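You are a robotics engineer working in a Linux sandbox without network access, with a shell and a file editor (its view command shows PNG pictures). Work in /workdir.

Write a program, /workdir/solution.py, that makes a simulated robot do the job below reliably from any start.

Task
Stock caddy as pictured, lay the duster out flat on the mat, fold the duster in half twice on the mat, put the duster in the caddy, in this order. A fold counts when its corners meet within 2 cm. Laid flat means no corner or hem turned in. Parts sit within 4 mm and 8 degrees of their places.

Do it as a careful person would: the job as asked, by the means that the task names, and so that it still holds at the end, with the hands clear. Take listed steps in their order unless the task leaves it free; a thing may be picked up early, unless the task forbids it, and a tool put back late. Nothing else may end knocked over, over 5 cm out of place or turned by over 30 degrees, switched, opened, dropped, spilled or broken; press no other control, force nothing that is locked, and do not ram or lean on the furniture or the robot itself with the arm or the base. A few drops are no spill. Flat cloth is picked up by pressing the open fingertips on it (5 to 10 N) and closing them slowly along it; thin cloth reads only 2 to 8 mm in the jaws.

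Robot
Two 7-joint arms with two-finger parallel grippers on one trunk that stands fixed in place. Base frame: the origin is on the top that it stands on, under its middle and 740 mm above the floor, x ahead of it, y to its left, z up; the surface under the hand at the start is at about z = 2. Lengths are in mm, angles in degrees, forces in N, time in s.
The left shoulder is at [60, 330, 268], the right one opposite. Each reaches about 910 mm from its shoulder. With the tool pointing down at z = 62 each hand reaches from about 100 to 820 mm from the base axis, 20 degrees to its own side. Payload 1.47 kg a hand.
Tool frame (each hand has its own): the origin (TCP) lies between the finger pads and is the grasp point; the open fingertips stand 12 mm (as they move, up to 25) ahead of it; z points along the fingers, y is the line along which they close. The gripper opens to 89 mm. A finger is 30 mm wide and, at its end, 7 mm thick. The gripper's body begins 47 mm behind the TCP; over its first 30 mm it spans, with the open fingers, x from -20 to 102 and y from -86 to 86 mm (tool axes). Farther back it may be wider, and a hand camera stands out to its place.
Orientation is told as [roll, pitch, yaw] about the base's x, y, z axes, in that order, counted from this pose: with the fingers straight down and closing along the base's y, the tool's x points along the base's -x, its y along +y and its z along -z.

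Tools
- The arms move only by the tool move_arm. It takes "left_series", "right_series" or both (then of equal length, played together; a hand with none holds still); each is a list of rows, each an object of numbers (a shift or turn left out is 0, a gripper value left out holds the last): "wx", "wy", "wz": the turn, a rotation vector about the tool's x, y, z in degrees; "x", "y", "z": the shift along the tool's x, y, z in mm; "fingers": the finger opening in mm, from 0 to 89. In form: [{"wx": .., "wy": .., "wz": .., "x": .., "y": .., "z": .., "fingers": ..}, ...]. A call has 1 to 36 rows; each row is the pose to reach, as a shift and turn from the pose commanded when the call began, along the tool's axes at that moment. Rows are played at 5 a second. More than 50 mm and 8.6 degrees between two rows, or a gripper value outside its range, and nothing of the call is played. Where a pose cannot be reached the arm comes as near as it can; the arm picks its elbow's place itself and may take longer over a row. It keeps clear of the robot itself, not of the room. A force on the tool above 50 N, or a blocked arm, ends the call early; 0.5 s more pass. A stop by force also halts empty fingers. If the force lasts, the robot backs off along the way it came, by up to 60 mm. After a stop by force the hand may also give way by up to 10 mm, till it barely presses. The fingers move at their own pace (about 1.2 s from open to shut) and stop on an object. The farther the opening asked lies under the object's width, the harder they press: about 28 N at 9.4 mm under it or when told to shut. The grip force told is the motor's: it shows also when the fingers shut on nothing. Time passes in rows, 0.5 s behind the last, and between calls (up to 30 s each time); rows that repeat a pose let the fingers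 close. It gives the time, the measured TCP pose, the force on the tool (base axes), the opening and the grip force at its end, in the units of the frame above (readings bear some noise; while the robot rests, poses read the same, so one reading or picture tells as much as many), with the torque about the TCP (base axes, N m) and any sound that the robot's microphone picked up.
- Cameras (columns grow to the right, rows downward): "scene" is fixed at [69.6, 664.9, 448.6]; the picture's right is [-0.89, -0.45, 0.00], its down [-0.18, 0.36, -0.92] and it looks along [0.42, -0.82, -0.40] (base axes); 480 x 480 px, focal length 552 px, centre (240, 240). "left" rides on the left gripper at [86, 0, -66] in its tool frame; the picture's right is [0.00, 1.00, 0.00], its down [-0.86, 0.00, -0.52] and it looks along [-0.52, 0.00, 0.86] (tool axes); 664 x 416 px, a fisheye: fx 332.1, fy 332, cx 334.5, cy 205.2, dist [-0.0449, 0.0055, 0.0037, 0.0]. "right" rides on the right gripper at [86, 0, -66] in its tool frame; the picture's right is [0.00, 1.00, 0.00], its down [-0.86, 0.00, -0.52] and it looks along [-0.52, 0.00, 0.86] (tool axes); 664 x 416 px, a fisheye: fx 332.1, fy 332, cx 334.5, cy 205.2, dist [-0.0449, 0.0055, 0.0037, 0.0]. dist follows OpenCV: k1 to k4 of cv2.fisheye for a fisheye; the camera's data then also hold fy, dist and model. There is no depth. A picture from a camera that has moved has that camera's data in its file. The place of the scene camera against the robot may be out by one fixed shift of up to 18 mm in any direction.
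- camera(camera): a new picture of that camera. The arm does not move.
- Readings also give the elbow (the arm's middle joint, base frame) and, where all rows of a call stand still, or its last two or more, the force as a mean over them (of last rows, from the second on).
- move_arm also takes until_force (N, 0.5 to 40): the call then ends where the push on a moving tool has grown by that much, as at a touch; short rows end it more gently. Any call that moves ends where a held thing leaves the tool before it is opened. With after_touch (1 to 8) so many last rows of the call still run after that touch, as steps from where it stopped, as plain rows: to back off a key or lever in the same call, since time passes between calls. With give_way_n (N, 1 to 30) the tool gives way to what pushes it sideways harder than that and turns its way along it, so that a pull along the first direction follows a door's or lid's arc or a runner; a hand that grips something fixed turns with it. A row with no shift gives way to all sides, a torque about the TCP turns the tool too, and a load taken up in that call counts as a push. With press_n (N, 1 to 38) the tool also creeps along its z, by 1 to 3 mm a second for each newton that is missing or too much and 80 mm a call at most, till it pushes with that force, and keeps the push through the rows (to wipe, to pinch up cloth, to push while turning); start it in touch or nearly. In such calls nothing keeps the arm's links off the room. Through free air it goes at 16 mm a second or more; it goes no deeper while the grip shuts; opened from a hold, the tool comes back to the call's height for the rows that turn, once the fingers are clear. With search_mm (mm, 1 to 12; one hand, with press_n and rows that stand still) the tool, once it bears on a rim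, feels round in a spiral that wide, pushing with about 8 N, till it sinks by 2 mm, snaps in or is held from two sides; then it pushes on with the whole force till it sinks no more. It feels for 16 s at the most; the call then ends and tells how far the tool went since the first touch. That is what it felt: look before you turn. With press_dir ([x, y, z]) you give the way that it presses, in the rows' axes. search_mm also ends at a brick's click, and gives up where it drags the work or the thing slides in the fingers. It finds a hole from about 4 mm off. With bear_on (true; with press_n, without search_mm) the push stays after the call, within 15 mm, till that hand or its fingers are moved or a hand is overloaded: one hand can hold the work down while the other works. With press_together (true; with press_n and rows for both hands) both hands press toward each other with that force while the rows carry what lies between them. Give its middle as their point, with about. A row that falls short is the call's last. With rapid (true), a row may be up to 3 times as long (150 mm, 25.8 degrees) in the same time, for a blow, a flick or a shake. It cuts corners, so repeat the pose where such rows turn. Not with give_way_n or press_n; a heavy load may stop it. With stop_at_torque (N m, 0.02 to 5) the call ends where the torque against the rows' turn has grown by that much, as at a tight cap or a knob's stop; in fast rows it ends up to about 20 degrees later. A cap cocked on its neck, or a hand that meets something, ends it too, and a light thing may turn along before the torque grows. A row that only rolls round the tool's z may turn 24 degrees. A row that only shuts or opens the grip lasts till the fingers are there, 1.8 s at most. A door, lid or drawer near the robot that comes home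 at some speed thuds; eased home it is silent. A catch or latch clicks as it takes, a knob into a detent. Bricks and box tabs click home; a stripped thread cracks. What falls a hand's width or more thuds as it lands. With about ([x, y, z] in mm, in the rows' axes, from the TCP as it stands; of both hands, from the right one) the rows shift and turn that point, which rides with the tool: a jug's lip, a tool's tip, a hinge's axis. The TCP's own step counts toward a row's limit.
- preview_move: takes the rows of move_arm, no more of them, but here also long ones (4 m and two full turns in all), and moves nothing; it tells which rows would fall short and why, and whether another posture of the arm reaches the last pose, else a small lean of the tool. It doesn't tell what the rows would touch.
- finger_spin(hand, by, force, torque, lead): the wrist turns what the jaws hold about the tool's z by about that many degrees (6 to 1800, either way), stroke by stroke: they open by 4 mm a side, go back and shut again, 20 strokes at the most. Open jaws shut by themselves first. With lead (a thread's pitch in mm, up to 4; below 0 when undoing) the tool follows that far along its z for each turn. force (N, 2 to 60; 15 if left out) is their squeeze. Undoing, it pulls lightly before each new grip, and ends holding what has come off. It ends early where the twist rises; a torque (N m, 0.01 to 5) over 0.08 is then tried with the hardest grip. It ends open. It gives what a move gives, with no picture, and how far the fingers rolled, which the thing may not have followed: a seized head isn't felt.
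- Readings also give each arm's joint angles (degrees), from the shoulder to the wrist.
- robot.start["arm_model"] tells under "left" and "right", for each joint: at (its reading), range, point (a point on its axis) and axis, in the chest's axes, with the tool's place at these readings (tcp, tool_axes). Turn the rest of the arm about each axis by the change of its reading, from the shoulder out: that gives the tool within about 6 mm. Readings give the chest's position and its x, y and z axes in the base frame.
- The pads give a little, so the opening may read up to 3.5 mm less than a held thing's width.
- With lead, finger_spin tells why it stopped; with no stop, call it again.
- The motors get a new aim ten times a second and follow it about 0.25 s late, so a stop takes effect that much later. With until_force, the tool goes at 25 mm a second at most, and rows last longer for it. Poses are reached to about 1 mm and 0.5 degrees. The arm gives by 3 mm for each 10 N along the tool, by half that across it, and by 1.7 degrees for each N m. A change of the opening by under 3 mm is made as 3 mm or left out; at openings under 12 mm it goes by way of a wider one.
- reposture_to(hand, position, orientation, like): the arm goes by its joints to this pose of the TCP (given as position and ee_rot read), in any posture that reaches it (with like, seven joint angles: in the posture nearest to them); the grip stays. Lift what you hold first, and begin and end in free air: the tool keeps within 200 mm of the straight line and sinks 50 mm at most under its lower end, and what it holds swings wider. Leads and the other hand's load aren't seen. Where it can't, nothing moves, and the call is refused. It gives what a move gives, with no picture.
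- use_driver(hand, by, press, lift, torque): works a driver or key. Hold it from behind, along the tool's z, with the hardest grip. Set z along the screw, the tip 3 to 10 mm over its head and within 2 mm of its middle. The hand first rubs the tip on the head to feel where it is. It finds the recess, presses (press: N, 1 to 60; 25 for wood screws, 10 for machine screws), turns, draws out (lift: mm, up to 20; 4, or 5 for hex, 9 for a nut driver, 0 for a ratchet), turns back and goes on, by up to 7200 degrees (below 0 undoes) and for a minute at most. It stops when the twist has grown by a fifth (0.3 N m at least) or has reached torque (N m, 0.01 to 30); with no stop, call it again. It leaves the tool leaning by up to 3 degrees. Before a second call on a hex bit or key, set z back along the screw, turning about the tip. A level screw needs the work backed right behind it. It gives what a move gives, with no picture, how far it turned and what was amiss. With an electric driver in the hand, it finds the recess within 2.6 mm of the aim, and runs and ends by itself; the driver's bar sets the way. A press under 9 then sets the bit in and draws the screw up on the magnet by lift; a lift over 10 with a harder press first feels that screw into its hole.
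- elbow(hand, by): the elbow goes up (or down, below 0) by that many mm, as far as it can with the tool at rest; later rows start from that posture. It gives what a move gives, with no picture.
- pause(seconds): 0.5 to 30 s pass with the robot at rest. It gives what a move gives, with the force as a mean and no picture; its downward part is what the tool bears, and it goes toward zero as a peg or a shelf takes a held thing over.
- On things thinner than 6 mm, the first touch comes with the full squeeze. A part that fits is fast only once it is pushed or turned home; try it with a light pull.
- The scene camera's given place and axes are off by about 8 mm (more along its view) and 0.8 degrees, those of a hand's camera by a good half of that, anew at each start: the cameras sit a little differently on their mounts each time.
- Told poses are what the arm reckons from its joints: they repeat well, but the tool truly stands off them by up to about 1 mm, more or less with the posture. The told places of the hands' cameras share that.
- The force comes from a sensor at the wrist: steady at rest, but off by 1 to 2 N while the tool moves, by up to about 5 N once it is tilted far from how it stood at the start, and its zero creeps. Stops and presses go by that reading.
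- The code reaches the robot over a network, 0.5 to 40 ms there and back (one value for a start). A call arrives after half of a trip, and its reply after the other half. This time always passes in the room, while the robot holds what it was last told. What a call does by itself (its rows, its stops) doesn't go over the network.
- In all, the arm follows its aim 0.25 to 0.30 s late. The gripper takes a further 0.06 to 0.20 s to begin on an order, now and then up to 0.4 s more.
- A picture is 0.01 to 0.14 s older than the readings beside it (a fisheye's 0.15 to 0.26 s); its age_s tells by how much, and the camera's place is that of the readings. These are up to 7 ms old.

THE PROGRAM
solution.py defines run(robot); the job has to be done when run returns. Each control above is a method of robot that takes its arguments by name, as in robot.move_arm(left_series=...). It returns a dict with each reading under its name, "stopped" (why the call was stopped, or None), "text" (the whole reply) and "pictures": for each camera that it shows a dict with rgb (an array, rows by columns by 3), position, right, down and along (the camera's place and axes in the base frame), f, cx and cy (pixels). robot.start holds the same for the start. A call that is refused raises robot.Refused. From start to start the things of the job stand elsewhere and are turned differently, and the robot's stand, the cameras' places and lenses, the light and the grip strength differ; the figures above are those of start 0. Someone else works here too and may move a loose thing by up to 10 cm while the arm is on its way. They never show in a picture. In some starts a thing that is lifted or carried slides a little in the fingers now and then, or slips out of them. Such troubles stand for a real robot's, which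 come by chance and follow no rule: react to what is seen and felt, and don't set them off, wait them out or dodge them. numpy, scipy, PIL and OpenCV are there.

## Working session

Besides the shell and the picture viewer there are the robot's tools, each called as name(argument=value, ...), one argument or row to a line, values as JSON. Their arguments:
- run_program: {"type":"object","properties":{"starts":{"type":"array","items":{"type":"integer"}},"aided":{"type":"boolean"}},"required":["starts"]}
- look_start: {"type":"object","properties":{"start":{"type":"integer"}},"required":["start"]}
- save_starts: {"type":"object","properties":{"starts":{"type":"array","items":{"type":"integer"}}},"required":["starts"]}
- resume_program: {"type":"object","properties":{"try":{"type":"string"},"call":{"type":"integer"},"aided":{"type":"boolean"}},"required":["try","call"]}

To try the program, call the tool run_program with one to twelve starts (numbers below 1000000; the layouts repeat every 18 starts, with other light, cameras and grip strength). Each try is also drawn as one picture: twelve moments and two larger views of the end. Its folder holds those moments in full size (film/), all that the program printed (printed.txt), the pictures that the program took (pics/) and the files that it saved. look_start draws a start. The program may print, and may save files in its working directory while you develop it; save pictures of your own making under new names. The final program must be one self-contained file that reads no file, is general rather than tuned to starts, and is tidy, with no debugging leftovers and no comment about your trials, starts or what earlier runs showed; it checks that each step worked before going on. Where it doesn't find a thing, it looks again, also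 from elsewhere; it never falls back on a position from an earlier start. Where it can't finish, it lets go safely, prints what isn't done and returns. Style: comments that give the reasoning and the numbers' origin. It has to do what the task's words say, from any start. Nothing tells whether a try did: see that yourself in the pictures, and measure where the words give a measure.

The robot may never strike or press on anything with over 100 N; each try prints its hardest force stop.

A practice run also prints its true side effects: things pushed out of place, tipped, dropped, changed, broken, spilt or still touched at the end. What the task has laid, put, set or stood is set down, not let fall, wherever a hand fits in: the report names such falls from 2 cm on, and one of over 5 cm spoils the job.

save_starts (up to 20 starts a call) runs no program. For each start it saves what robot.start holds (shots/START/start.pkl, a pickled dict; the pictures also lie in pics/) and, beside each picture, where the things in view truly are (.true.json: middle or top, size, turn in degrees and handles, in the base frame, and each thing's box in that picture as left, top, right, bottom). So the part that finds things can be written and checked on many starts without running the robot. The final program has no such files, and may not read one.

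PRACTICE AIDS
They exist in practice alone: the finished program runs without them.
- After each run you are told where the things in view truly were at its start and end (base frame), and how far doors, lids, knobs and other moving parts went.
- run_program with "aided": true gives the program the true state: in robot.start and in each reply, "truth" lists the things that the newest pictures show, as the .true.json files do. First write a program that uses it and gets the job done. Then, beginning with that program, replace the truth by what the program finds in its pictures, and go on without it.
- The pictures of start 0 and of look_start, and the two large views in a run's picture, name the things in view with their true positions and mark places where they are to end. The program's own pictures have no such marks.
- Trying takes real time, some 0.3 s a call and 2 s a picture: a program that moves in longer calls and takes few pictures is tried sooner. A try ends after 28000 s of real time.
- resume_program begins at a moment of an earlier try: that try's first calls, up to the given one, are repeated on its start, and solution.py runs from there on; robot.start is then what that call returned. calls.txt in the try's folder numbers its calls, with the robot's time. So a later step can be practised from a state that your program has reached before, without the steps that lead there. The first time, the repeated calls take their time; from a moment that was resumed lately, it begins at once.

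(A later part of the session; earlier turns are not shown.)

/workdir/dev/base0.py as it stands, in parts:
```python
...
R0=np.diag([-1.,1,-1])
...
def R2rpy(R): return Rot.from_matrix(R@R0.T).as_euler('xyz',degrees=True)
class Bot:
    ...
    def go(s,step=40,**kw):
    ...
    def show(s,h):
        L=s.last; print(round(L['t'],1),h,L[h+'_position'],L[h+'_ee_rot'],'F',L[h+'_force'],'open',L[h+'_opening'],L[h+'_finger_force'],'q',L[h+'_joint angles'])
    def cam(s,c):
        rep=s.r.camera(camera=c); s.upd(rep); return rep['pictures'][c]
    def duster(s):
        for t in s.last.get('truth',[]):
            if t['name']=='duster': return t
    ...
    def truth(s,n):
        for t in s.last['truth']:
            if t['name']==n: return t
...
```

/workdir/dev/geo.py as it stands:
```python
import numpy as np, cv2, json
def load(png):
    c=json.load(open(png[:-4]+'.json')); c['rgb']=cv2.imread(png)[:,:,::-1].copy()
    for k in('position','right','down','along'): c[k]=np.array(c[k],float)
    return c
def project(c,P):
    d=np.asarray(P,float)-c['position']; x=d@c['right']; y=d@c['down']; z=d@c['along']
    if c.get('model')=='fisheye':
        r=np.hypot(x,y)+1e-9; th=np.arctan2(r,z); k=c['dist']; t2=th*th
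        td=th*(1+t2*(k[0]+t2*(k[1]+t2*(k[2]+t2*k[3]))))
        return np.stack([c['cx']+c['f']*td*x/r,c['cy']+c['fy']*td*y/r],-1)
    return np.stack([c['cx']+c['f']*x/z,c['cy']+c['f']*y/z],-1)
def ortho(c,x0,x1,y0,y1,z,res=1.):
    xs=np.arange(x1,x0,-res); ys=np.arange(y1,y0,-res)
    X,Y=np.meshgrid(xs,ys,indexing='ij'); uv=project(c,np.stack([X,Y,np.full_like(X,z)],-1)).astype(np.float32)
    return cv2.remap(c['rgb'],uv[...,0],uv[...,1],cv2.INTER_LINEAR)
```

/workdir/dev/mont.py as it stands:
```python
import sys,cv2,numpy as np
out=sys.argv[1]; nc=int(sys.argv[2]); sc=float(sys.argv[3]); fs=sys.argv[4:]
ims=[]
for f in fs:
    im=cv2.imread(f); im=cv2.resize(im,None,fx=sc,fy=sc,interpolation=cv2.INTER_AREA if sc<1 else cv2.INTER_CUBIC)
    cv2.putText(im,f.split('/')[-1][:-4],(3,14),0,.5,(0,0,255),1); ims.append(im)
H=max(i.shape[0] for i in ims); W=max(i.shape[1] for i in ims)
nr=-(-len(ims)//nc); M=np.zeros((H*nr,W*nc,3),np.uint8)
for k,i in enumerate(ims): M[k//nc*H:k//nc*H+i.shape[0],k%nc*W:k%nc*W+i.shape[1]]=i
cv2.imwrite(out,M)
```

run_program(
  starts=[0,1,9],
  aided=true,
)

```text
start 0: the program ran to its end; ended at 18 s after 10 calls; force stops 0; side effects: none; picture: runs/005_start0/film.png
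truly, at the start (base frame, mm): screen spray middle [449.0, 274.0, 58.0], turned 85.0 degrees; swab tube middle [626.0, 182.0, 45.0], turned -84.0 degrees; air blower middle [498.0, 130.0, 54.0], turned -149.0 degrees; keyboard brush middle [426.0, 58.0, 48.0], turned -137.0 degrees; putty pot middle [402.0, 115.0, 30.0], turned 148.0 degrees; duster middle [184.0, 205.0, 17.0], its own corners [[280.0, 258.0, 1.0], [250.0, 203.0, 29.0], [96.0, 129.0, 1.0], [108.0, 250.0, 17.0]], 25% lying open; mat top [347.0, -150.0, 2.0], turned -90.0 degrees; caddy top [288.0, -475.0, 4.0], turned -90.0 degrees; leaflet middle [643.0, -158.0, 133.0], turned -89.0 degrees
truly, at the end (base frame, mm): screen spray middle [449.0, 274.0, 58.0], turned 85.0 degrees; swab tube middle [626.0, 182.0, 45.0], turned -84.0 degrees; air blower middle [498.0, 130.0, 54.0], turned -149.0 degrees; keyboard brush middle [426.0, 58.0, 48.0], turned -137.0 degrees; putty pot middle [402.0, 115.0, 30.0], turned 148.0 degrees; duster middle [184.0, 205.0, 17.0], its own corners [[280.0, 258.0, 1.0], [250.0, 203.0, 29.0], [96.0, 129.0, 1.0], [108.0, 250.0, 17.0]], 25% lying open; mat top [347.0, -150.0, 2.0], turned -90.0 degrees; caddy top [288.0, -475.0, 4.0], turned -90.0 degrees; red t-shirt middle [348.0, 587.0, 30.0], its own corners (two of the hem, then the upper outer ends) [[313.0, 598.0, 2.0], [323.0, 656.0, 2.0], [304.0, 619.0, 23.0], [383.0, 587.0, 2.0]], the middle of its top edge [381.0, 651.0, 2.0], 21% lying open
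6.5 right [200.1, 204.8, 201.2] [0.0, -0.1, -30.1] F [0.1, -0.1, -0.4] open 60.1 0.1 q [72.8, 17.1, 2.9, 99.6, -1.1, 63.4, -73.8]
 t=6 real=6 own [[280, 258, 1], [250, 203, 29], [96, 129, 1], [108, 250, 17]] open 0.25 top 50.0 {}
8.1 right [199.1, 204.6, 195.0] [-0.1, -0.1, -30.1] F [-0.2, 0.1, -0.2] open 60.1 0.1 q [75.5, 17.3, 0.0, 100.3, -0.1, 62.4, -74.4]
11.9 right [199.3, 204.7, 191.2] [-0.2, 0.1, -30.3] F [0.0, -0.2, -0.1] open 0.0 23.0 q [18.4, 41.2, 74.3, 98.1, -41.2, 73.7, -47.8]
pinch sim 4.7 real 5.0 None
 t=12 real=13 own [[280, 258, 1], [250, 203, 29], [96, 129, 1], [108, 250, 17]] open 0.25 top 50.0 {}
13.5 right [199.0, 204.9, 199.3] [-0.2, 0.1, -30.3] F [0.1, -0.1, -0.2] open 0.0 22.7 q [18.5, 40.7, 74.7, 97.3, -40.6, 74.6, -48.1]
 t=14 real=15 own [[280, 258, 1], [250, 203, 29], [96, 129, 1], [108, 250, 17]] open 0.25 top 50.0 {}
16.6 right [327.2, -88.9, 420.1] [0.1, 0.1, -89.8] F [-0.2, 0.1, 0.0] open 0.0 22.7 q [-59.7, 40.3, 132.9, 103.2, -29.4, 104.6, -17.4]
 t=17 real=18 own [[280, 258, 1], [250, 203, 29], [96, 129, 1], [108, 250, 17]] open 0.25 top 50.0 {}
 t=18 real=22 own [[280, 258, 1], [250, 203, 29], [96, 129, 1], [108, 250, 17]] open 0.25 top 50.0 {}

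start 1: the program ran to its end; ended at 22 s after 10 calls; force stops 0; side effects: duster is still touched; picture: runs/005_start1/film.png
truly, at the start (base frame, mm): screen spray middle [513.0, 117.0, 58.0], turned -50.0 degrees; swab tube middle [437.0, 57.0, 45.0], turned -144.0 degrees; air blower middle [530.0, 0.0, 54.0], turned -174.0 degrees; keyboard brush middle [448.0, 274.0, 48.0], turned -112.0 degrees; putty pot middle [414.0, -9.0, 30.0], turned -168.0 degrees; duster middle [224.0, 112.0, 17.0], its own corners [[336.0, 105.0, 1.0], [279.0, 57.0, 5.0], [128.0, 122.0, 2.0], [194.0, 207.0, 10.0]], 27% lying open; mat top [347.0, -250.0, 2.0], turned -90.0 degrees; caddy top [288.0, -575.0, 4.0], turned -90.0 degrees; leaflet middle [641.0, -255.0, 133.0], turned -91.0 degrees; caddy middle [317.0, -575.0, 15.0], turned -90.0 degrees
truly, at the end (base frame, mm): screen spray middle [513.0, 117.0, 58.0], turned -50.0 degrees; swab tube middle [437.0, 57.0, 45.0], turned -144.0 degrees; air blower middle [530.0, 0.0, 54.0], turned -174.0 degrees; keyboard brush middle [448.0, 274.0, 48.0], turned -112.0 degrees; putty pot middle [414.0, -9.0, 30.0], turned -168.0 degrees; duster middle [326.0, -182.0, 378.0], its own corners [[358.0, -269.0, 336.0], [292.0, -252.0, 400.0], [335.0, -116.0, 273.0], [360.0, -165.0, 347.0]], 13% lying open; mat top [347.0, -250.0, 2.0], turned -90.0 degrees; caddy top [288.0, -575.0, 4.0], turned -90.0 degrees; red t-shirt middle [348.0, 487.0, 30.0], its own corners (two of the hem, then the upper outer ends) [[313.0, 498.0, 2.0], [323.0, 556.0, 2.0], [304.0, 519.0, 23.0], [383.0, 487.0, 2.0]], the middle of its top edge [381.0, 551.0, 2.0], 21% lying open
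7.2 right [239.2, 112.1, 199.7] [-0.1, -0.3, -29.9] F [-0.2, 0.1, -0.1] open 60.1 0.1 q [88.0, 3.3, -20.3, 118.1, 1.0, 58.9, -82.9]
 t=7 real=7 own [[336, 105, 1], [279, 57, 5], [128, 122, 2], [194, 207, 10]] open 0.27 top 52.0 {}
10.5 right [239.6, 112.2, 26.0] [-0.1, -0.3, -29.9] F [0.3, 0.2, 1.2] open 60.1 0.5 q [87.0, 22.4, -18.7, 126.6, 12.5, 32.9, -91.0]
13.9 right [240.1, 115.1, 31.2] [0.4, -0.3, -30.1] F [0.3, 1.3, 8.2] open 7.6 21.2 q [87.1, 21.8, -18.8, 126.5, 12.0, 33.0, -90.3]
pinch sim 5.3 real 26.7 None
 t=14 real=36 own [[335, 119, 6], [277, 56, 20], [127, 121, 2], [211, 209, 1]] open 0.23 top 48.0 {}
16.6 right [238.8, 110.7, 194.4] [0.0, -0.1, -30.1] F [0.1, 0.1, -0.3] open 5.2 28.1 q [87.0, 3.2, -19.4, 119.1, 1.2, 57.8, -82.9]
 t=17 real=52 own [[324, 101, 114], [274, 50, 176], [175, 146, 50], [229, 156, 123]] open 0.14 top 211.0 {}
19.8 right [327.1, -191.0, 419.4] [-0.1, 0.0, -89.5] F [0.1, 0.3, -0.6] open 5.2 27.8 q [67.7, -35.6, -24.6, 113.0, -14.1, 99.9, -45.6]
 t=20 real=70 own [[357, -270, 335], [292, -253, 400], [329, -114, 273], [357, -165, 346]] open 0.13 top 436.0 {}
 t=22 real=81 own [[358, -269, 336], [292, -252, 400], [335, -116, 273], [360, -165, 347]] open 0.13 top 436.0 {}

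start 9: the program ran to its end; ended at 22 s after 10 calls; force stops 0; side effects: duster is still touched; picture: runs/005_start9/film.png
truly, at the start (base frame, mm): screen spray middle [289.0, 102.0, 58.0], turned -68.0 degrees; swab tube middle [301.0, 206.0, 45.0], turned 130.0 degrees; air blower middle [363.0, 276.0, 54.0], turned -91.0 degrees; keyboard brush middle [255.0, 13.0, 48.0], turned -136.0 degrees; putty pot middle [492.0, 124.0, 30.0], turned -142.0 degrees; duster middle [98.0, 125.0, 17.0], its own corners [[162.0, 186.0, 1.0], [172.0, 107.0, 19.0], [18.0, 69.0, 2.0], [10.0, 177.0, 1.0]], 25% lying open; mat top [247.0, -200.0, 2.0], turned -90.0 degrees; caddy top [188.0, -525.0, 4.0], turned -90.0 degrees; leaflet middle [546.0, -220.0, 133.0], turned -90.0 degrees; caddy middle [217.0, -525.0, 15.0], turned -90.0 degrees
truly, at the end (base frame, mm): screen spray middle [289.0, 102.0, 58.0], turned -68.0 degrees; swab tube middle [301.0, 206.0, 45.0], turned 130.0 degrees; air blower middle [363.0, 276.0, 54.0], turned -91.0 degrees; keyboard brush middle [255.0, 13.0, 48.0], turned -136.0 degrees; putty pot middle [492.0, 124.0, 30.0], turned -142.0 degrees; duster middle [225.0, -130.0, 377.0], its own corners [[291.0, -128.0, 324.0], [244.0, -184.0, 417.0], [200.0, -156.0, 285.0], [228.0, -64.0, 336.0]], 12% lying open; mat top [247.0, -200.0, 2.0], turned -90.0 degrees; caddy top [188.0, -525.0, 4.0], turned -90.0 degrees; red t-shirt middle [248.0, 537.0, 30.0], its own corners (two of the hem, then the upper outer ends) [[213.0, 548.0, 2.0], [223.0, 606.0, 2.0], [204.0, 569.0, 23.0], [283.0, 537.0, 2.0]], the middle of its top edge [281.0, 601.0, 2.0], 21% lying open
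7.0 right [113.5, 124.6, 200.5] [0.2, 0.0, -30.0] F [0.2, 0.2, 0.2] open 60.1 0.1 q [87.3, -0.7, -4.0, 122.5, -0.2, 58.0, -66.6]
 t=7 real=7 own [[162, 186, 1], [172, 107, 19], [18, 69, 2], [10, 177, 1]] open 0.25 top 57.0 {}
10.8 right [112.6, 124.8, 34.4] [0.2, 0.0, -30.0] F [-0.2, 0.0, 0.3] open 60.1 0.6 q [88.9, 17.2, -5.4, 131.4, 2.8, 31.4, -68.6]
15.0 right [112.2, 126.4, 33.1] [0.2, -0.1, -30.0] F [-1.1, 0.2, 6.8] open 8.2 27.9 q [88.7, 17.6, -5.0, 131.1, 2.6, 31.3, -68.4]
pinch sim 5.8 real 29.2 None
 t=15 real=41 own [[155, 188, 1], [153, 107, 33], [67, 15, 2], [1, 121, 1]] open 0.23 top 46.0 {}
17.0 right [113.3, 123.4, 197.5] [0.0, -0.1, -30.0] F [-0.1, 0.1, -0.1] open 7.9 27.0 q [86.7, -0.5, -3.4, 122.8, -0.1, 57.7, -66.6]
 t=17 real=54 own [[135, 185, 103], [156, 107, 197], [113, 90, 64], [50, 162, 116]] open 0.12 top 205.0 {}
20.2 right [227.2, -140.1, 419.0] [-0.3, 0.0, -89.8] F [-0.2, -0.1, -0.2] open 7.9 25.9 q [68.2, -40.5, -10.8, 118.8, -6.9, 101.3, -31.6]
 t=20 real=73 own [[289, -129, 323], [244, -185, 417], [198, -157, 285], [226, -62, 336]] open 0.12 top 427.0 {}
 t=22 real=85 own [[291, -128, 324], [244, -184, 417], [200, -156, 285], [228, -64, 336]] open 0.12 top 427.0 {}
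```

```bash
cd /workdir; ls runs/005_start*/pics/*.png | grep -v 000; cat runs/005_start0/calls.txt; python3 dev/mont.py v/a.png 3 1 runs/005_start1/pics/01*.png runs/005_start1/film/11* runs/005_start9/pics/01*.png runs/005_start0/film/05*
```

```text
runs/005_start0/pics/012_left.png
runs/005_start0/pics/013_scene.png
runs/005_start1/pics/012_left.png
runs/005_start1/pics/013_scene.png
runs/005_start9/pics/012_left.png
runs/005_start9/pics/013_scene.png
1 3.0 s move_arm
2 6.5 s move_arm
3 7.2 s move_arm
4 8.1 s move_arm
5 11.9 s move_arm
6 13.5 s move_arm
7 16.6 s move_arm
8 17.7 s move_arm
9 17.8 s camera
10 17.8 s camera
```

View /workdir/v/a.png

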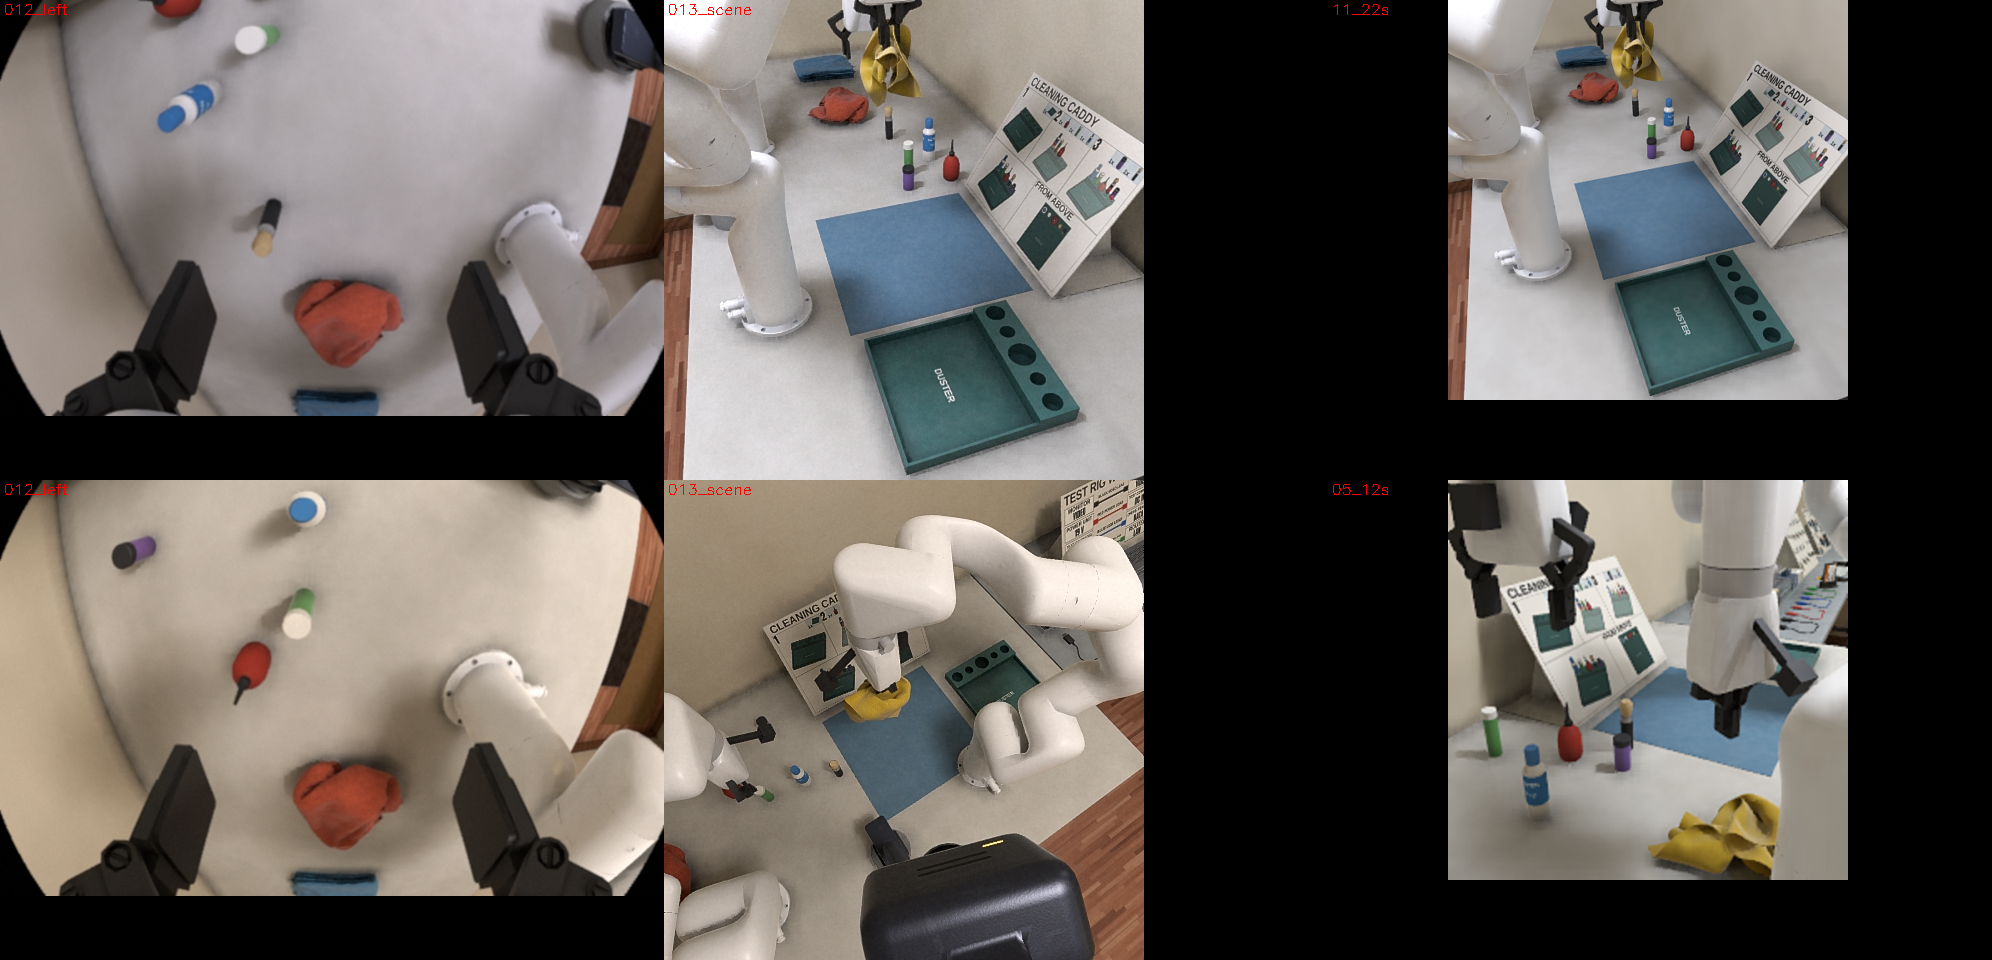

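```bash
cd /workdir; cat >> dev/base0.py <<'EOF'
    def look(s,h,cam,yaw,tilt=31.,**kw):
        Q=Rot.from_euler('z',yaw,degrees=True).as_matrix()@R0@Rot.from_euler('y',tilt,degrees=True).as_matrix()
        return (np.array(cam,float)-Q@np.array([86,0,-66.]),R2rpy(Q))
EOF
cat > dev/e4.py <<'EOF'
def run(robot):
    b=Bot(robot)
    d=b.duster(); c=np.array(d['centre']); m=np.array(b.truth('mat')['top'])
    b.go(left=b.look('left',[400,130,480],70),right=b.look('right',[380,-400,450],-70)); b.show('left'); b.show('right')
    b.cam('left'); b.cam('right')
    b.go(left=b.look('left',[c[0]+20,c[1],280],90)); b.show('left'); b.cam('left')
    json.dump(b.last['truth'],open('truth.json','w'))
EOF
cat dev/base0.py dev/e4.py > solution.py
```

```text
(no output)
```

run_program(
  starts=[0,1,2,3,4,8,9,12],
  aided=true,
)

```text
start 0: the program ran to its end; ended at 5 s after 5 calls; force stops 0; side effects: none; picture: runs/006_start0/film.png
truly, at the start (base frame, mm): screen spray middle [449.0, 274.0, 58.0], turned 85.0 degrees; swab tube middle [626.0, 182.0, 45.0], turned -84.0 degrees; air blower middle [498.0, 130.0, 54.0], turned -149.0 degrees; keyboard brush middle [426.0, 58.0, 48.0], turned -137.0 degrees; putty pot middle [402.0, 115.0, 30.0], turned 148.0 degrees; duster middle [184.0, 205.0, 17.0], its own corners [[280.0, 258.0, 1.0], [250.0, 203.0, 29.0], [96.0, 129.0, 1.0], [108.0, 250.0, 17.0]], 25% lying open; mat top [347.0, -150.0, 2.0], turned -90.0 degrees; caddy top [288.0, -475.0, 4.0], turned -90.0 degrees; leaflet middle [643.0, -158.0, 133.0], turned -89.0 degrees
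truly, at the end (base frame, mm): screen spray middle [449.0, 274.0, 58.0], turned 85.0 degrees; swab tube middle [626.0, 182.0, 45.0], turned -84.0 degrees; air blower middle [498.0, 130.0, 54.0], turned -149.0 degrees; keyboard brush middle [426.0, 58.0, 48.0], turned -137.0 degrees; putty pot middle [402.0, 115.0, 30.0], turned 148.0 degrees; duster middle [184.0, 205.0, 17.0], its own corners [[280.0, 258.0, 1.0], [250.0, 203.0, 29.0], [96.0, 129.0, 1.0], [108.0, 250.0, 17.0]], 25% lying open; mat top [347.0, -150.0, 2.0], turned -90.0 degrees; caddy top [288.0, -475.0, 4.0], turned -90.0 degrees; caddy middle [317.0, -475.0, 15.0], turned -90.0 degrees; red t-shirt middle [348.0, 587.0, 30.0], its own corners (two of the hem, then the upper outer ends) [[313.0, 598.0, 2.0], [323.0, 656.0, 2.0], [304.0, 619.0, 23.0], [383.0, 587.0, 2.0]], the middle of its top edge [381.0, 651.0, 2.0], 21% lying open
2.7 left [413.3, 167.4, 379.2] [-0.1, 31.1, 69.9] F [0.2, 0.4, -0.5] open 88.8 0.2 q [29.6, -16.3, -19.6, 112.4, 25.3, 88.4, -101.1]
2.7 right [393.0, -438.0, 349.2] [-0.1, 31.1, -70.2] F [-0.1, -0.1, 0.0] open 88.8 0.0 q [42.8, -18.0, -64.3, 105.6, 8.2, 102.1, -127.0]
4.9 left [204.0, 244.7, 178.7] [-0.2, 30.9, 90.0] F [0.6, -0.2, -0.1] open 88.8 0.1 q [2.4, -82.0, -17.7, 178.7, 13.5, 83.0, -91.8]

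start 1: the program ran to its end; ended at 5 s after 5 calls; force stops 0; side effects: none; picture: runs/006_start1/film.png
truly, at the start (base frame, mm): screen spray middle [513.0, 117.0, 58.0], turned -50.0 degrees; swab tube middle [437.0, 57.0, 45.0], turned -144.0 degrees; air blower middle [530.0, 0.0, 54.0], turned -174.0 degrees; keyboard brush middle [448.0, 274.0, 48.0], turned -112.0 degrees; putty pot middle [414.0, -9.0, 30.0], turned -168.0 degrees; duster middle [224.0, 112.0, 17.0], its own corners [[336.0, 105.0, 1.0], [279.0, 57.0, 5.0], [128.0, 122.0, 2.0], [194.0, 207.0, 10.0]], 27% lying open; mat top [347.0, -250.0, 2.0], turned -90.0 degrees; caddy top [288.0, -575.0, 4.0], turned -90.0 degrees; leaflet middle [641.0, -255.0, 133.0], turned -91.0 degrees; caddy middle [317.0, -575.0, 15.0], turned -90.0 degrees
truly, at the end (base frame, mm): screen spray middle [513.0, 117.0, 58.0], turned -50.0 degrees; swab tube middle [437.0, 57.0, 45.0], turned -144.0 degrees; air blower middle [530.0, 0.0, 54.0], turned -174.0 degrees; keyboard brush middle [448.0, 274.0, 48.0], turned -112.0 degrees; putty pot middle [414.0, -9.0, 30.0], turned -168.0 degrees; duster middle [224.0, 112.0, 17.0], its own corners [[336.0, 105.0, 1.0], [279.0, 57.0, 5.0], [128.0, 122.0, 2.0], [194.0, 207.0, 10.0]], 27% lying open; mat top [347.0, -250.0, 2.0], turned -90.0 degrees; caddy top [288.0, -575.0, 4.0], turned -90.0 degrees; caddy middle [317.0, -575.0, 15.0], turned -90.0 degrees; red t-shirt middle [348.0, 487.0, 30.0], its own corners (two of the hem, then the upper outer ends) [[313.0, 498.0, 2.0], [323.0, 556.0, 2.0], [304.0, 519.0, 23.0], [383.0, 487.0, 2.0]], the middle of its top edge [381.0, 551.0, 2.0], 21% lying open; leaflet middle [641.0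, -255.0, 133.0], turned -91.0 degrees
2.6 left [413.7, 166.6, 379.0] [-0.2, 31.1, 69.9] F [-0.3, 0.4, -0.7] open 88.8 0.1 q [23.2, -15.7, -14.3, 112.3, 26.8, 89.0, -102.4]
2.6 right [393.4, -436.3, 349.9] [0.0, 31.0, -70.0] F [-0.4, 0.5, -0.4] open 88.8 0.0 q [54.3, -29.0, -68.4, 105.9, 0.4, 101.1, -117.5]
4.6 left [243.8, 153.1, 179.6] [-0.1, 31.0, 90.1] F [-0.4, 0.4, -0.5] open 88.8 0.0 q [21.0, -59.9, 1.3, 174.5, 35.5, 58.1, -85.4]

start 2: the program ran to its end; ended at 5 s after 5 calls; force stops 0; side effects: none; picture: runs/006_start2/film.png
truly, at the start (base frame, mm): screen spray middle [302.0, 315.0, 58.0], turned -14.0 degrees; swab tube middle [376.0, 29.0, 45.0], turned -26.0 degrees; air blower middle [520.0, 182.0, 54.0], turned -3.0 degrees; keyboard brush middle [458.0, 77.0, 48.0], turned -132.0 degrees; putty pot middle [393.0, 108.0, 30.0], turned -130.0 degrees; duster middle [209.0, 108.0, 17.0], its own corners [[311.0, 153.0, 11.0], [273.0, 82.0, 23.0], [110.0, 74.0, 1.0], [196.0, 190.0, 1.0]], 25% lying open; mat top [297.0, -200.0, 2.0], turned -90.0 degrees; caddy top [238.0, -525.0, 4.0], turned -90.0 degrees; leaflet middle [587.0, -209.0, 133.0], turned -89.0 degrees
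truly, at the end (base frame, mm): screen spray middle [302.0, 315.0, 58.0], turned -14.0 degrees; swab tube middle [376.0, 29.0, 45.0], turned -26.0 degrees; air blower middle [520.0, 182.0, 54.0], turned -3.0 degrees; keyboard brush middle [458.0, 77.0, 48.0], turned -132.0 degrees; putty pot middle [393.0, 108.0, 30.0], turned -130.0 degrees; duster middle [209.0, 108.0, 17.0], its own corners [[311.0, 153.0, 11.0], [273.0, 82.0, 23.0], [110.0, 74.0, 1.0], [196.0, 190.0, 1.0]], 25% lying open; mat top [297.0, -200.0, 2.0], turned -90.0 degrees; caddy top [238.0, -525.0, 4.0], turned -90.0 degrees; caddy middle [267.0, -525.0, 15.0], turned -90.0 degrees; leaflet middle [587.0, -209.0, 133.0], turned -89.0 degrees; red t-shirt middle [298.0, 537.0, 30.0], its own corners (two of the hem, then the upper outer ends) [[263.0, 548.0, 2.0], [273.0, 606.0, 2.0], [254.0, 569.0, 23.0], [333.0, 537.0, 2.0]], the middle of its top edge [331.0, 601.0, 2.0], 21% lying open
2.6 left [413.8, 167.6, 378.9] [0.1, 31.2, 70.2] F [-0.5, 0.0, -0.2] open 88.8 0.1 q [49.0, -19.4, -35.2, 112.9, 20.2, 86.0, -96.2]
2.6 right [393.6, -436.9, 349.6] [0.1, 31.2, -70.0] F [-0.3, 0.0, -0.3] open 88.8 0.1 q [59.4, -35.5, -69.1, 105.7, -4.1, 101.4, -112.1]
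4.6 left [229.1, 148.6, 178.5] [-0.1, 30.8, 89.9] F [-0.5, -0.3, -0.2] open 88.8 0.0 q [35.3, -66.3, -11.6, 177.9, 19.8, 53.9, -70.7]

start 3: the program ran to its end; ended at 7 s after 5 calls; force stops 0; side effects: none; picture: runs/006_start3/film.png
truly, at the start (base frame, mm): screen spray middle [316.0, 107.0, 58.0], turned 93.0 degrees; swab tube middle [219.0, 12.0, 45.0], turned 12.0 degrees; air blower middle [447.0, 208.0, 54.0], turned 157.0 degrees; keyboard brush middle [273.0, 51.0, 48.0], turned 146.0 degrees; putty pot middle [423.0, 44.0, 30.0], turned -61.0 degrees; duster middle [155.0, 106.0, 19.0], its own corners [[242.0, 178.0, 14.0], [228.0, 104.0, 1.0], [74.0, 55.0, 1.0], [88.0, 169.0, 1.0]], 25% lying open; mat top [297.0, -200.0, 2.0], turned -90.0 degrees; caddy top [238.0, -525.0, 4.0], turned -90.0 degrees; leaflet middle [591.0, -241.0, 133.0], turned -88.0 degrees; caddy middle [267.0, -525.0, 15.0], turned -90.0 degrees
truly, at the end (base frame, mm): screen spray middle [316.0, 107.0, 58.0], turned 93.0 degrees; swab tube middle [219.0, 12.0, 45.0], turned 12.0 degrees; air blower middle [447.0, 208.0, 54.0], turned 157.0 degrees; keyboard brush middle [273.0, 51.0, 48.0], turned 146.0 degrees; putty pot middle [423.0, 44.0, 30.0], turned -61.0 degrees; duster middle [155.0, 106.0, 19.0], its own corners [[242.0, 178.0, 14.0], [228.0, 104.0, 1.0], [74.0, 55.0, 1.0], [88.0, 169.0, 1.0]], 25% lying open; mat top [297.0, -200.0, 2.0], turned -90.0 degrees; caddy top [238.0, -525.0, 4.0], turned -90.0 degrees; caddy middle [267.0, -525.0, 15.0], turned -90.0 degrees; leaflet middle [591.0, -241.0, 133.0], turned -88.0 degrees; red t-shirt middle [298.0, 537.0, 30.0], its own corners (two of the hem, then the upper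 outer ends) [[263.0, 548.0, 2.0], [273.0, 606.0, 2.0], [254.0, 569.0, 23.0], [333.0, 537.0, 2.0]], the middle of its top edge [331.0, 601.0, 2.0], 21% lying open
2.6 left [413.6, 167.3, 379.4] [0.4, 31.0, 70.4] F [0.1, -0.1, 0.0] open 88.7 0.1 q [27.3, -15.8, -17.8, 112.0, 25.7, 89.0, -101.1]
2.6 right [393.2, -436.7, 348.8] [0.0, 31.2, -70.0] F [-0.1, 0.6, -0.1] open 88.7 0.0 q [53.8, -28.0, -68.6, 105.9, 1.1, 101.2, -118.5]
6.7 left [177.3, 145.4, 178.3] [0.0, 31.1, 89.7] F [0.3, -0.1, 0.2] open 88.7 0.1 q [77.2, -115.9, -56.7, 181.1, -50.0, 84.8, -10.9]

start 4: the program ran to its end; ended at 5 s after 5 calls; force stops 0; side effects: none; picture: runs/006_start4/film.png
truly, at the start (base frame, mm): screen spray middle [639.0, 163.0, 58.0], turned 112.0 degrees; swab tube middle [412.0, 263.0, 45.0], turned 108.0 degrees; air blower middle [398.0, 18.0, 54.0], turned -117.0 degrees; keyboard brush middle [681.0, 22.0, 48.0], turned 88.0 degrees; putty pot middle [487.0, 105.0, 30.0], turned 70.0 degrees; duster middle [248.0, 19.0, 16.0], its own corners [[351.0, 48.0, 1.0], [299.0, -10.0, 20.0], [159.0, -67.0, 1.0], [164.0, 65.0, 16.0]], 26% lying open; mat top [347.0, -250.0, 2.0], turned -90.0 degrees; caddy top [288.0, -575.0, 4.0], turned -90.0 degrees; leaflet middle [646.0, -270.0, 133.0], turned -90.0 degrees; caddy middle [317.0, -575.0, 15.0], turned -90.0 degrees; red t-shirt middle [348.0, 487.0, 30.0], its own corners (two of the hem, then the upper outer ends) [[313.0, 498.0, 2.0], [323.0, 556.0, 2.0], [304.0, 519.0, 23.0], [383.0, 487.0, 2.0]], the middle of its top edge [381.0, 551.0, 2.0], 21% lying open
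truly, at the end (base frame, mm): screen spray middle [639.0, 163.0, 58.0], turned 112.0 degrees; swab tube middle [412.0, 263.0, 45.0], turned 108.0 degrees; air blower middle [398.0, 18.0, 54.0], turned -117.0 degrees; keyboard brush middle [681.0, 22.0, 48.0], turned 88.0 degrees; putty pot middle [487.0, 105.0, 30.0], turned 70.0 degrees; duster middle [248.0, 19.0, 16.0], its own corners [[351.0, 48.0, 1.0], [299.0, -10.0, 20.0], [159.0, -67.0, 1.0], [164.0, 65.0, 16.0]], 26% lying open; mat top [347.0, -250.0, 2.0], turned -90.0 degrees; caddy top [288.0, -575.0, 4.0], turned -90.0 degrees; caddy middle [317.0, -575.0, 15.0], turned -90.0 degrees; leaflet middle [646.0, -270.0, 133.0], turned -90.0 degrees
2.8 left [413.6, 167.6, 379.6] [0.0, 30.9, 70.1] F [0.5, -0.2, 0.1] open 88.8 0.2 q [31.9, -16.5, -21.5, 112.4, 24.6, 88.2, -100.4]
2.8 right [393.4, -437.7, 349.3] [0.1, 31.0, -70.1] F [-0.2, 0.0, 0.3] open 88.8 0.1 q [53.7, -28.3, -68.4, 105.9, 0.9, 101.0, -118.2]
5.0 left [267.8, 59.0, 179.0] [0.0, 30.9, 89.9] F [0.1, 0.0, 0.4] open 88.8 0.1 q [39.7, -35.8, 4.1, 164.4, 43.1, 37.0, -78.5]

start 8: the program ran to its end; ended at 7 s after 5 calls; force stops 0; side effects: none; picture: runs/006_start8/film.png
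truly, at the start (base frame, mm): screen spray middle [401.0, -34.0, 58.0], turned -29.0 degrees; swab tube middle [242.0, -8.0, 45.0], turned 78.0 degrees; air blower middle [375.0, 93.0, 54.0], turned 99.0 degrees; keyboard brush middle [462.0, 99.0, 48.0], turned 77.0 degrees; putty pot middle [582.0, 49.0, 30.0], turned -84.0 degrees; duster middle [148.0, 68.0, 19.0], its own corners [[236.0, 132.0, 19.0], [211.0, 48.0, 18.0], [78.0, 25.0, 1.0], [62.0, 120.0, 6.0]], 23% lying open; mat top [297.0, -250.0, 2.0], turned -90.0 degrees; caddy top [238.0, -575.0, 4.0], turned -90.0 degrees; leaflet middle [594.0, -267.0, 133.0], turned -91.0 degrees; caddy middle [267.0, -575.0, 15.0], turned -90.0 degrees
truly, at the end (base frame, mm): screen spray middle [401.0, -34.0, 58.0], turned -29.0 degrees; swab tube middle [242.0, -8.0, 45.0], turned 78.0 degrees; air blower middle [375.0, 93.0, 54.0], turned 99.0 degrees; keyboard brush middle [462.0, 99.0, 48.0], turned 77.0 degrees; putty pot middle [582.0, 49.0, 30.0], turned -84.0 degrees; duster middle [148.0, 68.0, 19.0], its own corners [[236.0, 132.0, 19.0], [211.0, 48.0, 18.0], [78.0, 25.0, 1.0], [62.0, 120.0, 6.0]], 23% lying open; mat top [297.0, -250.0, 2.0], turned -90.0 degrees; caddy top [238.0, -575.0, 4.0], turned -90.0 degrees; leaflet middle [594.0, -267.0, 133.0], turned -91.0 degrees; caddy middle [267.0, -575.0, 15.0], turned -90.0 degrees; red t-shirt middle [298.0, 487.0, 30.0], its own corners (two of the hem, then the upper outer ends) [[263.0, 498.0, 2.0], [273.0, 556.0, 2.0], [254.0, 519.0, 23.0], [333.0, 487.0, 2.0]], the middle of its top edge [332.0, 550.0, 2.0], 21% lying open
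2.8 left [413.0, 167.3, 379.2] [0.0, 31.2, 69.8] F [0.0, -0.2, 0.0] open 88.7 0.1 q [11.7, -15.0, -4.8, 111.9, 29.1, 90.7, -104.6]
2.8 right [393.3, -437.3, 349.0] [0.1, 31.0, -70.2] F [0.2, -0.3, 0.2] open 88.7 0.1 q [-140.7, -58.3, 61.8, 97.9, 50.1, 140.0, 175.5]
7.1 left [168.9, 107.5, 178.0] [-0.1, 30.6, 90.4] F [-0.1, -0.1, 0.0] open 88.7 0.1 q [83.0, -95.3, -49.9, 181.1, -46.7, 64.1, -6.3]

start 9: the program ran to its end; ended at 7 s after 5 calls; force stops 0; side effects: none; picture: runs/006_start9/film.png
truly, at the start (base frame, mm): screen spray middle [289.0, 102.0, 58.0], turned -68.0 degrees; swab tube middle [301.0, 206.0, 45.0], turned 130.0 degrees; air blower middle [363.0, 276.0, 54.0], turned -91.0 degrees; keyboard brush middle [255.0, 13.0, 48.0], turned -136.0 degrees; putty pot middle [492.0, 124.0, 30.0], turned -142.0 degrees; duster middle [98.0, 125.0, 17.0], its own corners [[162.0, 186.0, 1.0], [172.0, 107.0, 19.0], [18.0, 69.0, 2.0], [10.0, 177.0, 1.0]], 25% lying open; mat top [247.0, -200.0, 2.0], turned -90.0 degrees; caddy top [188.0, -525.0, 4.0], turned -90.0 degrees; leaflet middle [546.0, -220.0, 133.0], turned -90.0 degrees; caddy middle [217.0, -525.0, 15.0], turned -90.0 degrees
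truly, at the end (base frame, mm): screen spray middle [289.0, 102.0, 58.0], turned -68.0 degrees; swab tube middle [301.0, 206.0, 45.0], turned 130.0 degrees; air blower middle [363.0, 276.0, 54.0], turned -91.0 degrees; keyboard brush middle [255.0, 13.0, 48.0], turned -136.0 degrees; putty pot middle [492.0, 124.0, 30.0], turned -142.0 degrees; duster middle [98.0, 125.0, 17.0], its own corners [[162.0, 186.0, 1.0], [172.0, 107.0, 19.0], [18.0, 69.0, 2.0], [10.0, 177.0, 1.0]], 25% lying open; mat top [247.0, -200.0, 2.0], turned -90.0 degrees; caddy top [188.0, -525.0, 4.0], turned -90.0 degrees; leaflet middle [546.0, -220.0, 133.0], turned -90.0 degrees; caddy middle [217.0, -525.0, 15.0], turned -90.0 degrees; red t-shirt middle [248.0, 537.0, 30.0], its own corners (two of the hem, then the upper outer ends) [[213.0, 548.0, 2.0], [223.0, 606.0, 2.0], [204.0, 569.0, 23.0], [283.0, 537.0, 2.0]], the middle of its top edge [281.0, 601.0, 2.0], 21% lying open
2.6 left [413.4, 167.6, 379.4] [0.1, 30.9, 70.0] F [0.4, 0.5, -0.6] open 88.8 0.0 q [15.8, -15.3, -8.1, 112.0, 28.0, 90.2, -103.6]
2.6 right [393.3, -437.5, 349.7] [0.3, 30.9, -70.0] F [0.0, -0.1, -0.1] open 88.8 0.0 q [58.9, -35.6, -68.6, 105.9, -4.3, 101.1, -112.0]
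6.9 left [151.9, 163.6, 201.9] [0.1, 30.9, 87.6] F [-0.4, 0.5, -0.3] open 88.8 0.1 q [69.8, -115.3, -38.8, 181.0, -27.3, 85.6, -20.0]

start 12: the program ran to its end; ended at 5 s after 5 calls; force stops 0; side effects: none; picture: runs/006_start12/film.png
truly, at the start (base frame, mm): screen spray middle [446.0, 98.0, 58.0], turned -31.0 degrees; swab tube middle [473.0, 200.0, 45.0], turned -138.0 degrees; air blower middle [414.0, -28.0, 54.0], turned 70.0 degrees; keyboard brush middle [556.0, 242.0, 48.0], turned -138.0 degrees; putty pot middle [601.0, 94.0, 30.0], turned -13.0 degrees; duster middle [218.0, 18.0, 17.0], its own corners [[323.0, 52.0, 10.0], [284.0, -11.0, 20.0], [124.0, -20.0, 1.0], [199.0, 70.0, 8.0]], 23% lying open; mat top [347.0, -250.0, 2.0], turned -90.0 degrees; caddy top [288.0, -575.0, 4.0], turned -90.0 degrees; leaflet middle [646.0, -287.0, 133.0], turned -90.0 degrees; caddy middle [317.0, -575.0, 15.0], turned -90.0 degrees
truly, at the end (base frame, mm): screen spray middle [446.0, 98.0, 58.0], turned -31.0 degrees; swab tube middle [473.0, 200.0, 45.0], turned -138.0 degrees; air blower middle [414.0, -28.0, 54.0], turned 70.0 degrees; keyboard brush middle [556.0, 242.0, 48.0], turned -138.0 degrees; putty pot middle [601.0, 94.0, 30.0], turned -13.0 degrees; duster middle [218.0, 18.0, 17.0], its own corners [[323.0, 52.0, 10.0], [284.0, -11.0, 20.0], [124.0, -20.0, 1.0], [199.0, 70.0, 8.0]], 23% lying open; mat top [347.0, -250.0, 2.0], turned -90.0 degrees; caddy top [288.0, -575.0, 4.0], turned -90.0 degrees; caddy middle [317.0, -575.0, 15.0], turned -90.0 degrees; leaflet middle [646.0, -287.0, 133.0], turned -90.0 degrees
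2.7 left [413.7, 167.0, 379.7] [0.1, 31.0, 70.3] F [-0.2, 0.2, -0.1] open 88.9 0.1 q [34.4, -16.8, -23.5, 112.4, 24.1, 87.8, -99.6]
2.7 right [393.8, -437.7, 349.3] [-0.1, 31.0, -70.2] F [-0.3, 0.1, 0.3] open 88.9 0.0 q [60.1, -36.5, -69.0, 105.6, -5.0, 101.5, -111.0]
4.8 left [237.7, 58.5, 178.1] [-0.2, 30.9, 89.9] F [0.0, 0.3, 0.0] open 88.9 0.1 q [42.3, -42.4, 6.7, 168.7, 43.1, 37.2, -73.3]
```

```bash
cd /workdir; ls runs/006_start0 runs/006_start0/pics
```

```text
runs/006_start0:
calls.txt
film
film.png
pics
printed.txt
solution.py
truth.json

runs/006_start0/pics:
000_left.json
000_left.png
000_right.json
000_right.png
000_scene.json
000_scene.png
002_left.json
002_left.png
003_right.json
003_right.png
005_left.json
005_left.png
```

```bash
cd /workdir; python3 -c "
import sys; sys.path.insert(0,'dev')
from geo import *
import pickle
ims=[]
for s in (0,1,2,3,4,8,9,12):
    c=load(f'runs/006_start{s}/pics/005_left.png'); T={t['name']:t for t in json.load(open(f'runs/006_start{s}/truth.json'))}
    d=T['duster']; im=c['rgb'].copy(); uv=project(c,np.array(d['own_corners']))
    ce=project(c,np.array(d['centre']))
    x0=int(np.clip(ce[0]-170,0,664-340)); y0=int(np.clip(ce[1]-130,0,416-260))
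    im=cv2.resize(im[y0:y0+260,x0:x0+340],None,fx=1.4,fy=1.4,interpolation=cv2.INTER_CUBIC)
    for k,p in enumerate(uv):
        p=tuple(((p-[x0,y0])*1.4).astype(int)); cv2.circle(im,p,5,(255,0,0),1); cv2.putText(im,str(k),(p[0]+6,p[1]),0,.5,(0,0,255),1)
    ims.append(im)
cv2.imwrite('v/a.png',np.vstack([np.hstack(ims[:4]),np.hstack(ims[4:])])[:,:,::-1])
for s in range(18):
    d=pickle.load(open(f'shots/{s}/start.pkl','rb')); print(s,d['left_joint angles'],d['right_joint angles'])
"
```

```text
Traceback (most recent call last):
  File "<string>", line 7, in <module>
    c=load(f'runs/006_start{s}/pics/005_left.png'); T={t['name']:t for t in json.load(open(f'runs/006_start{s}/truth.json'))}
  File "/workdir/dev/geo.py", line 3, in load
    c=json.load(open(png[:-4]+'.json')); c['rgb']=cv2.imread(png)[:,:,::-1].copy()
                ~~~~^^^^^^^^^^^^^^^^^^
FileNotFoundError: [Errno 2] No such file or directory: 'runs/006_start3/pics/005_left.json'
```

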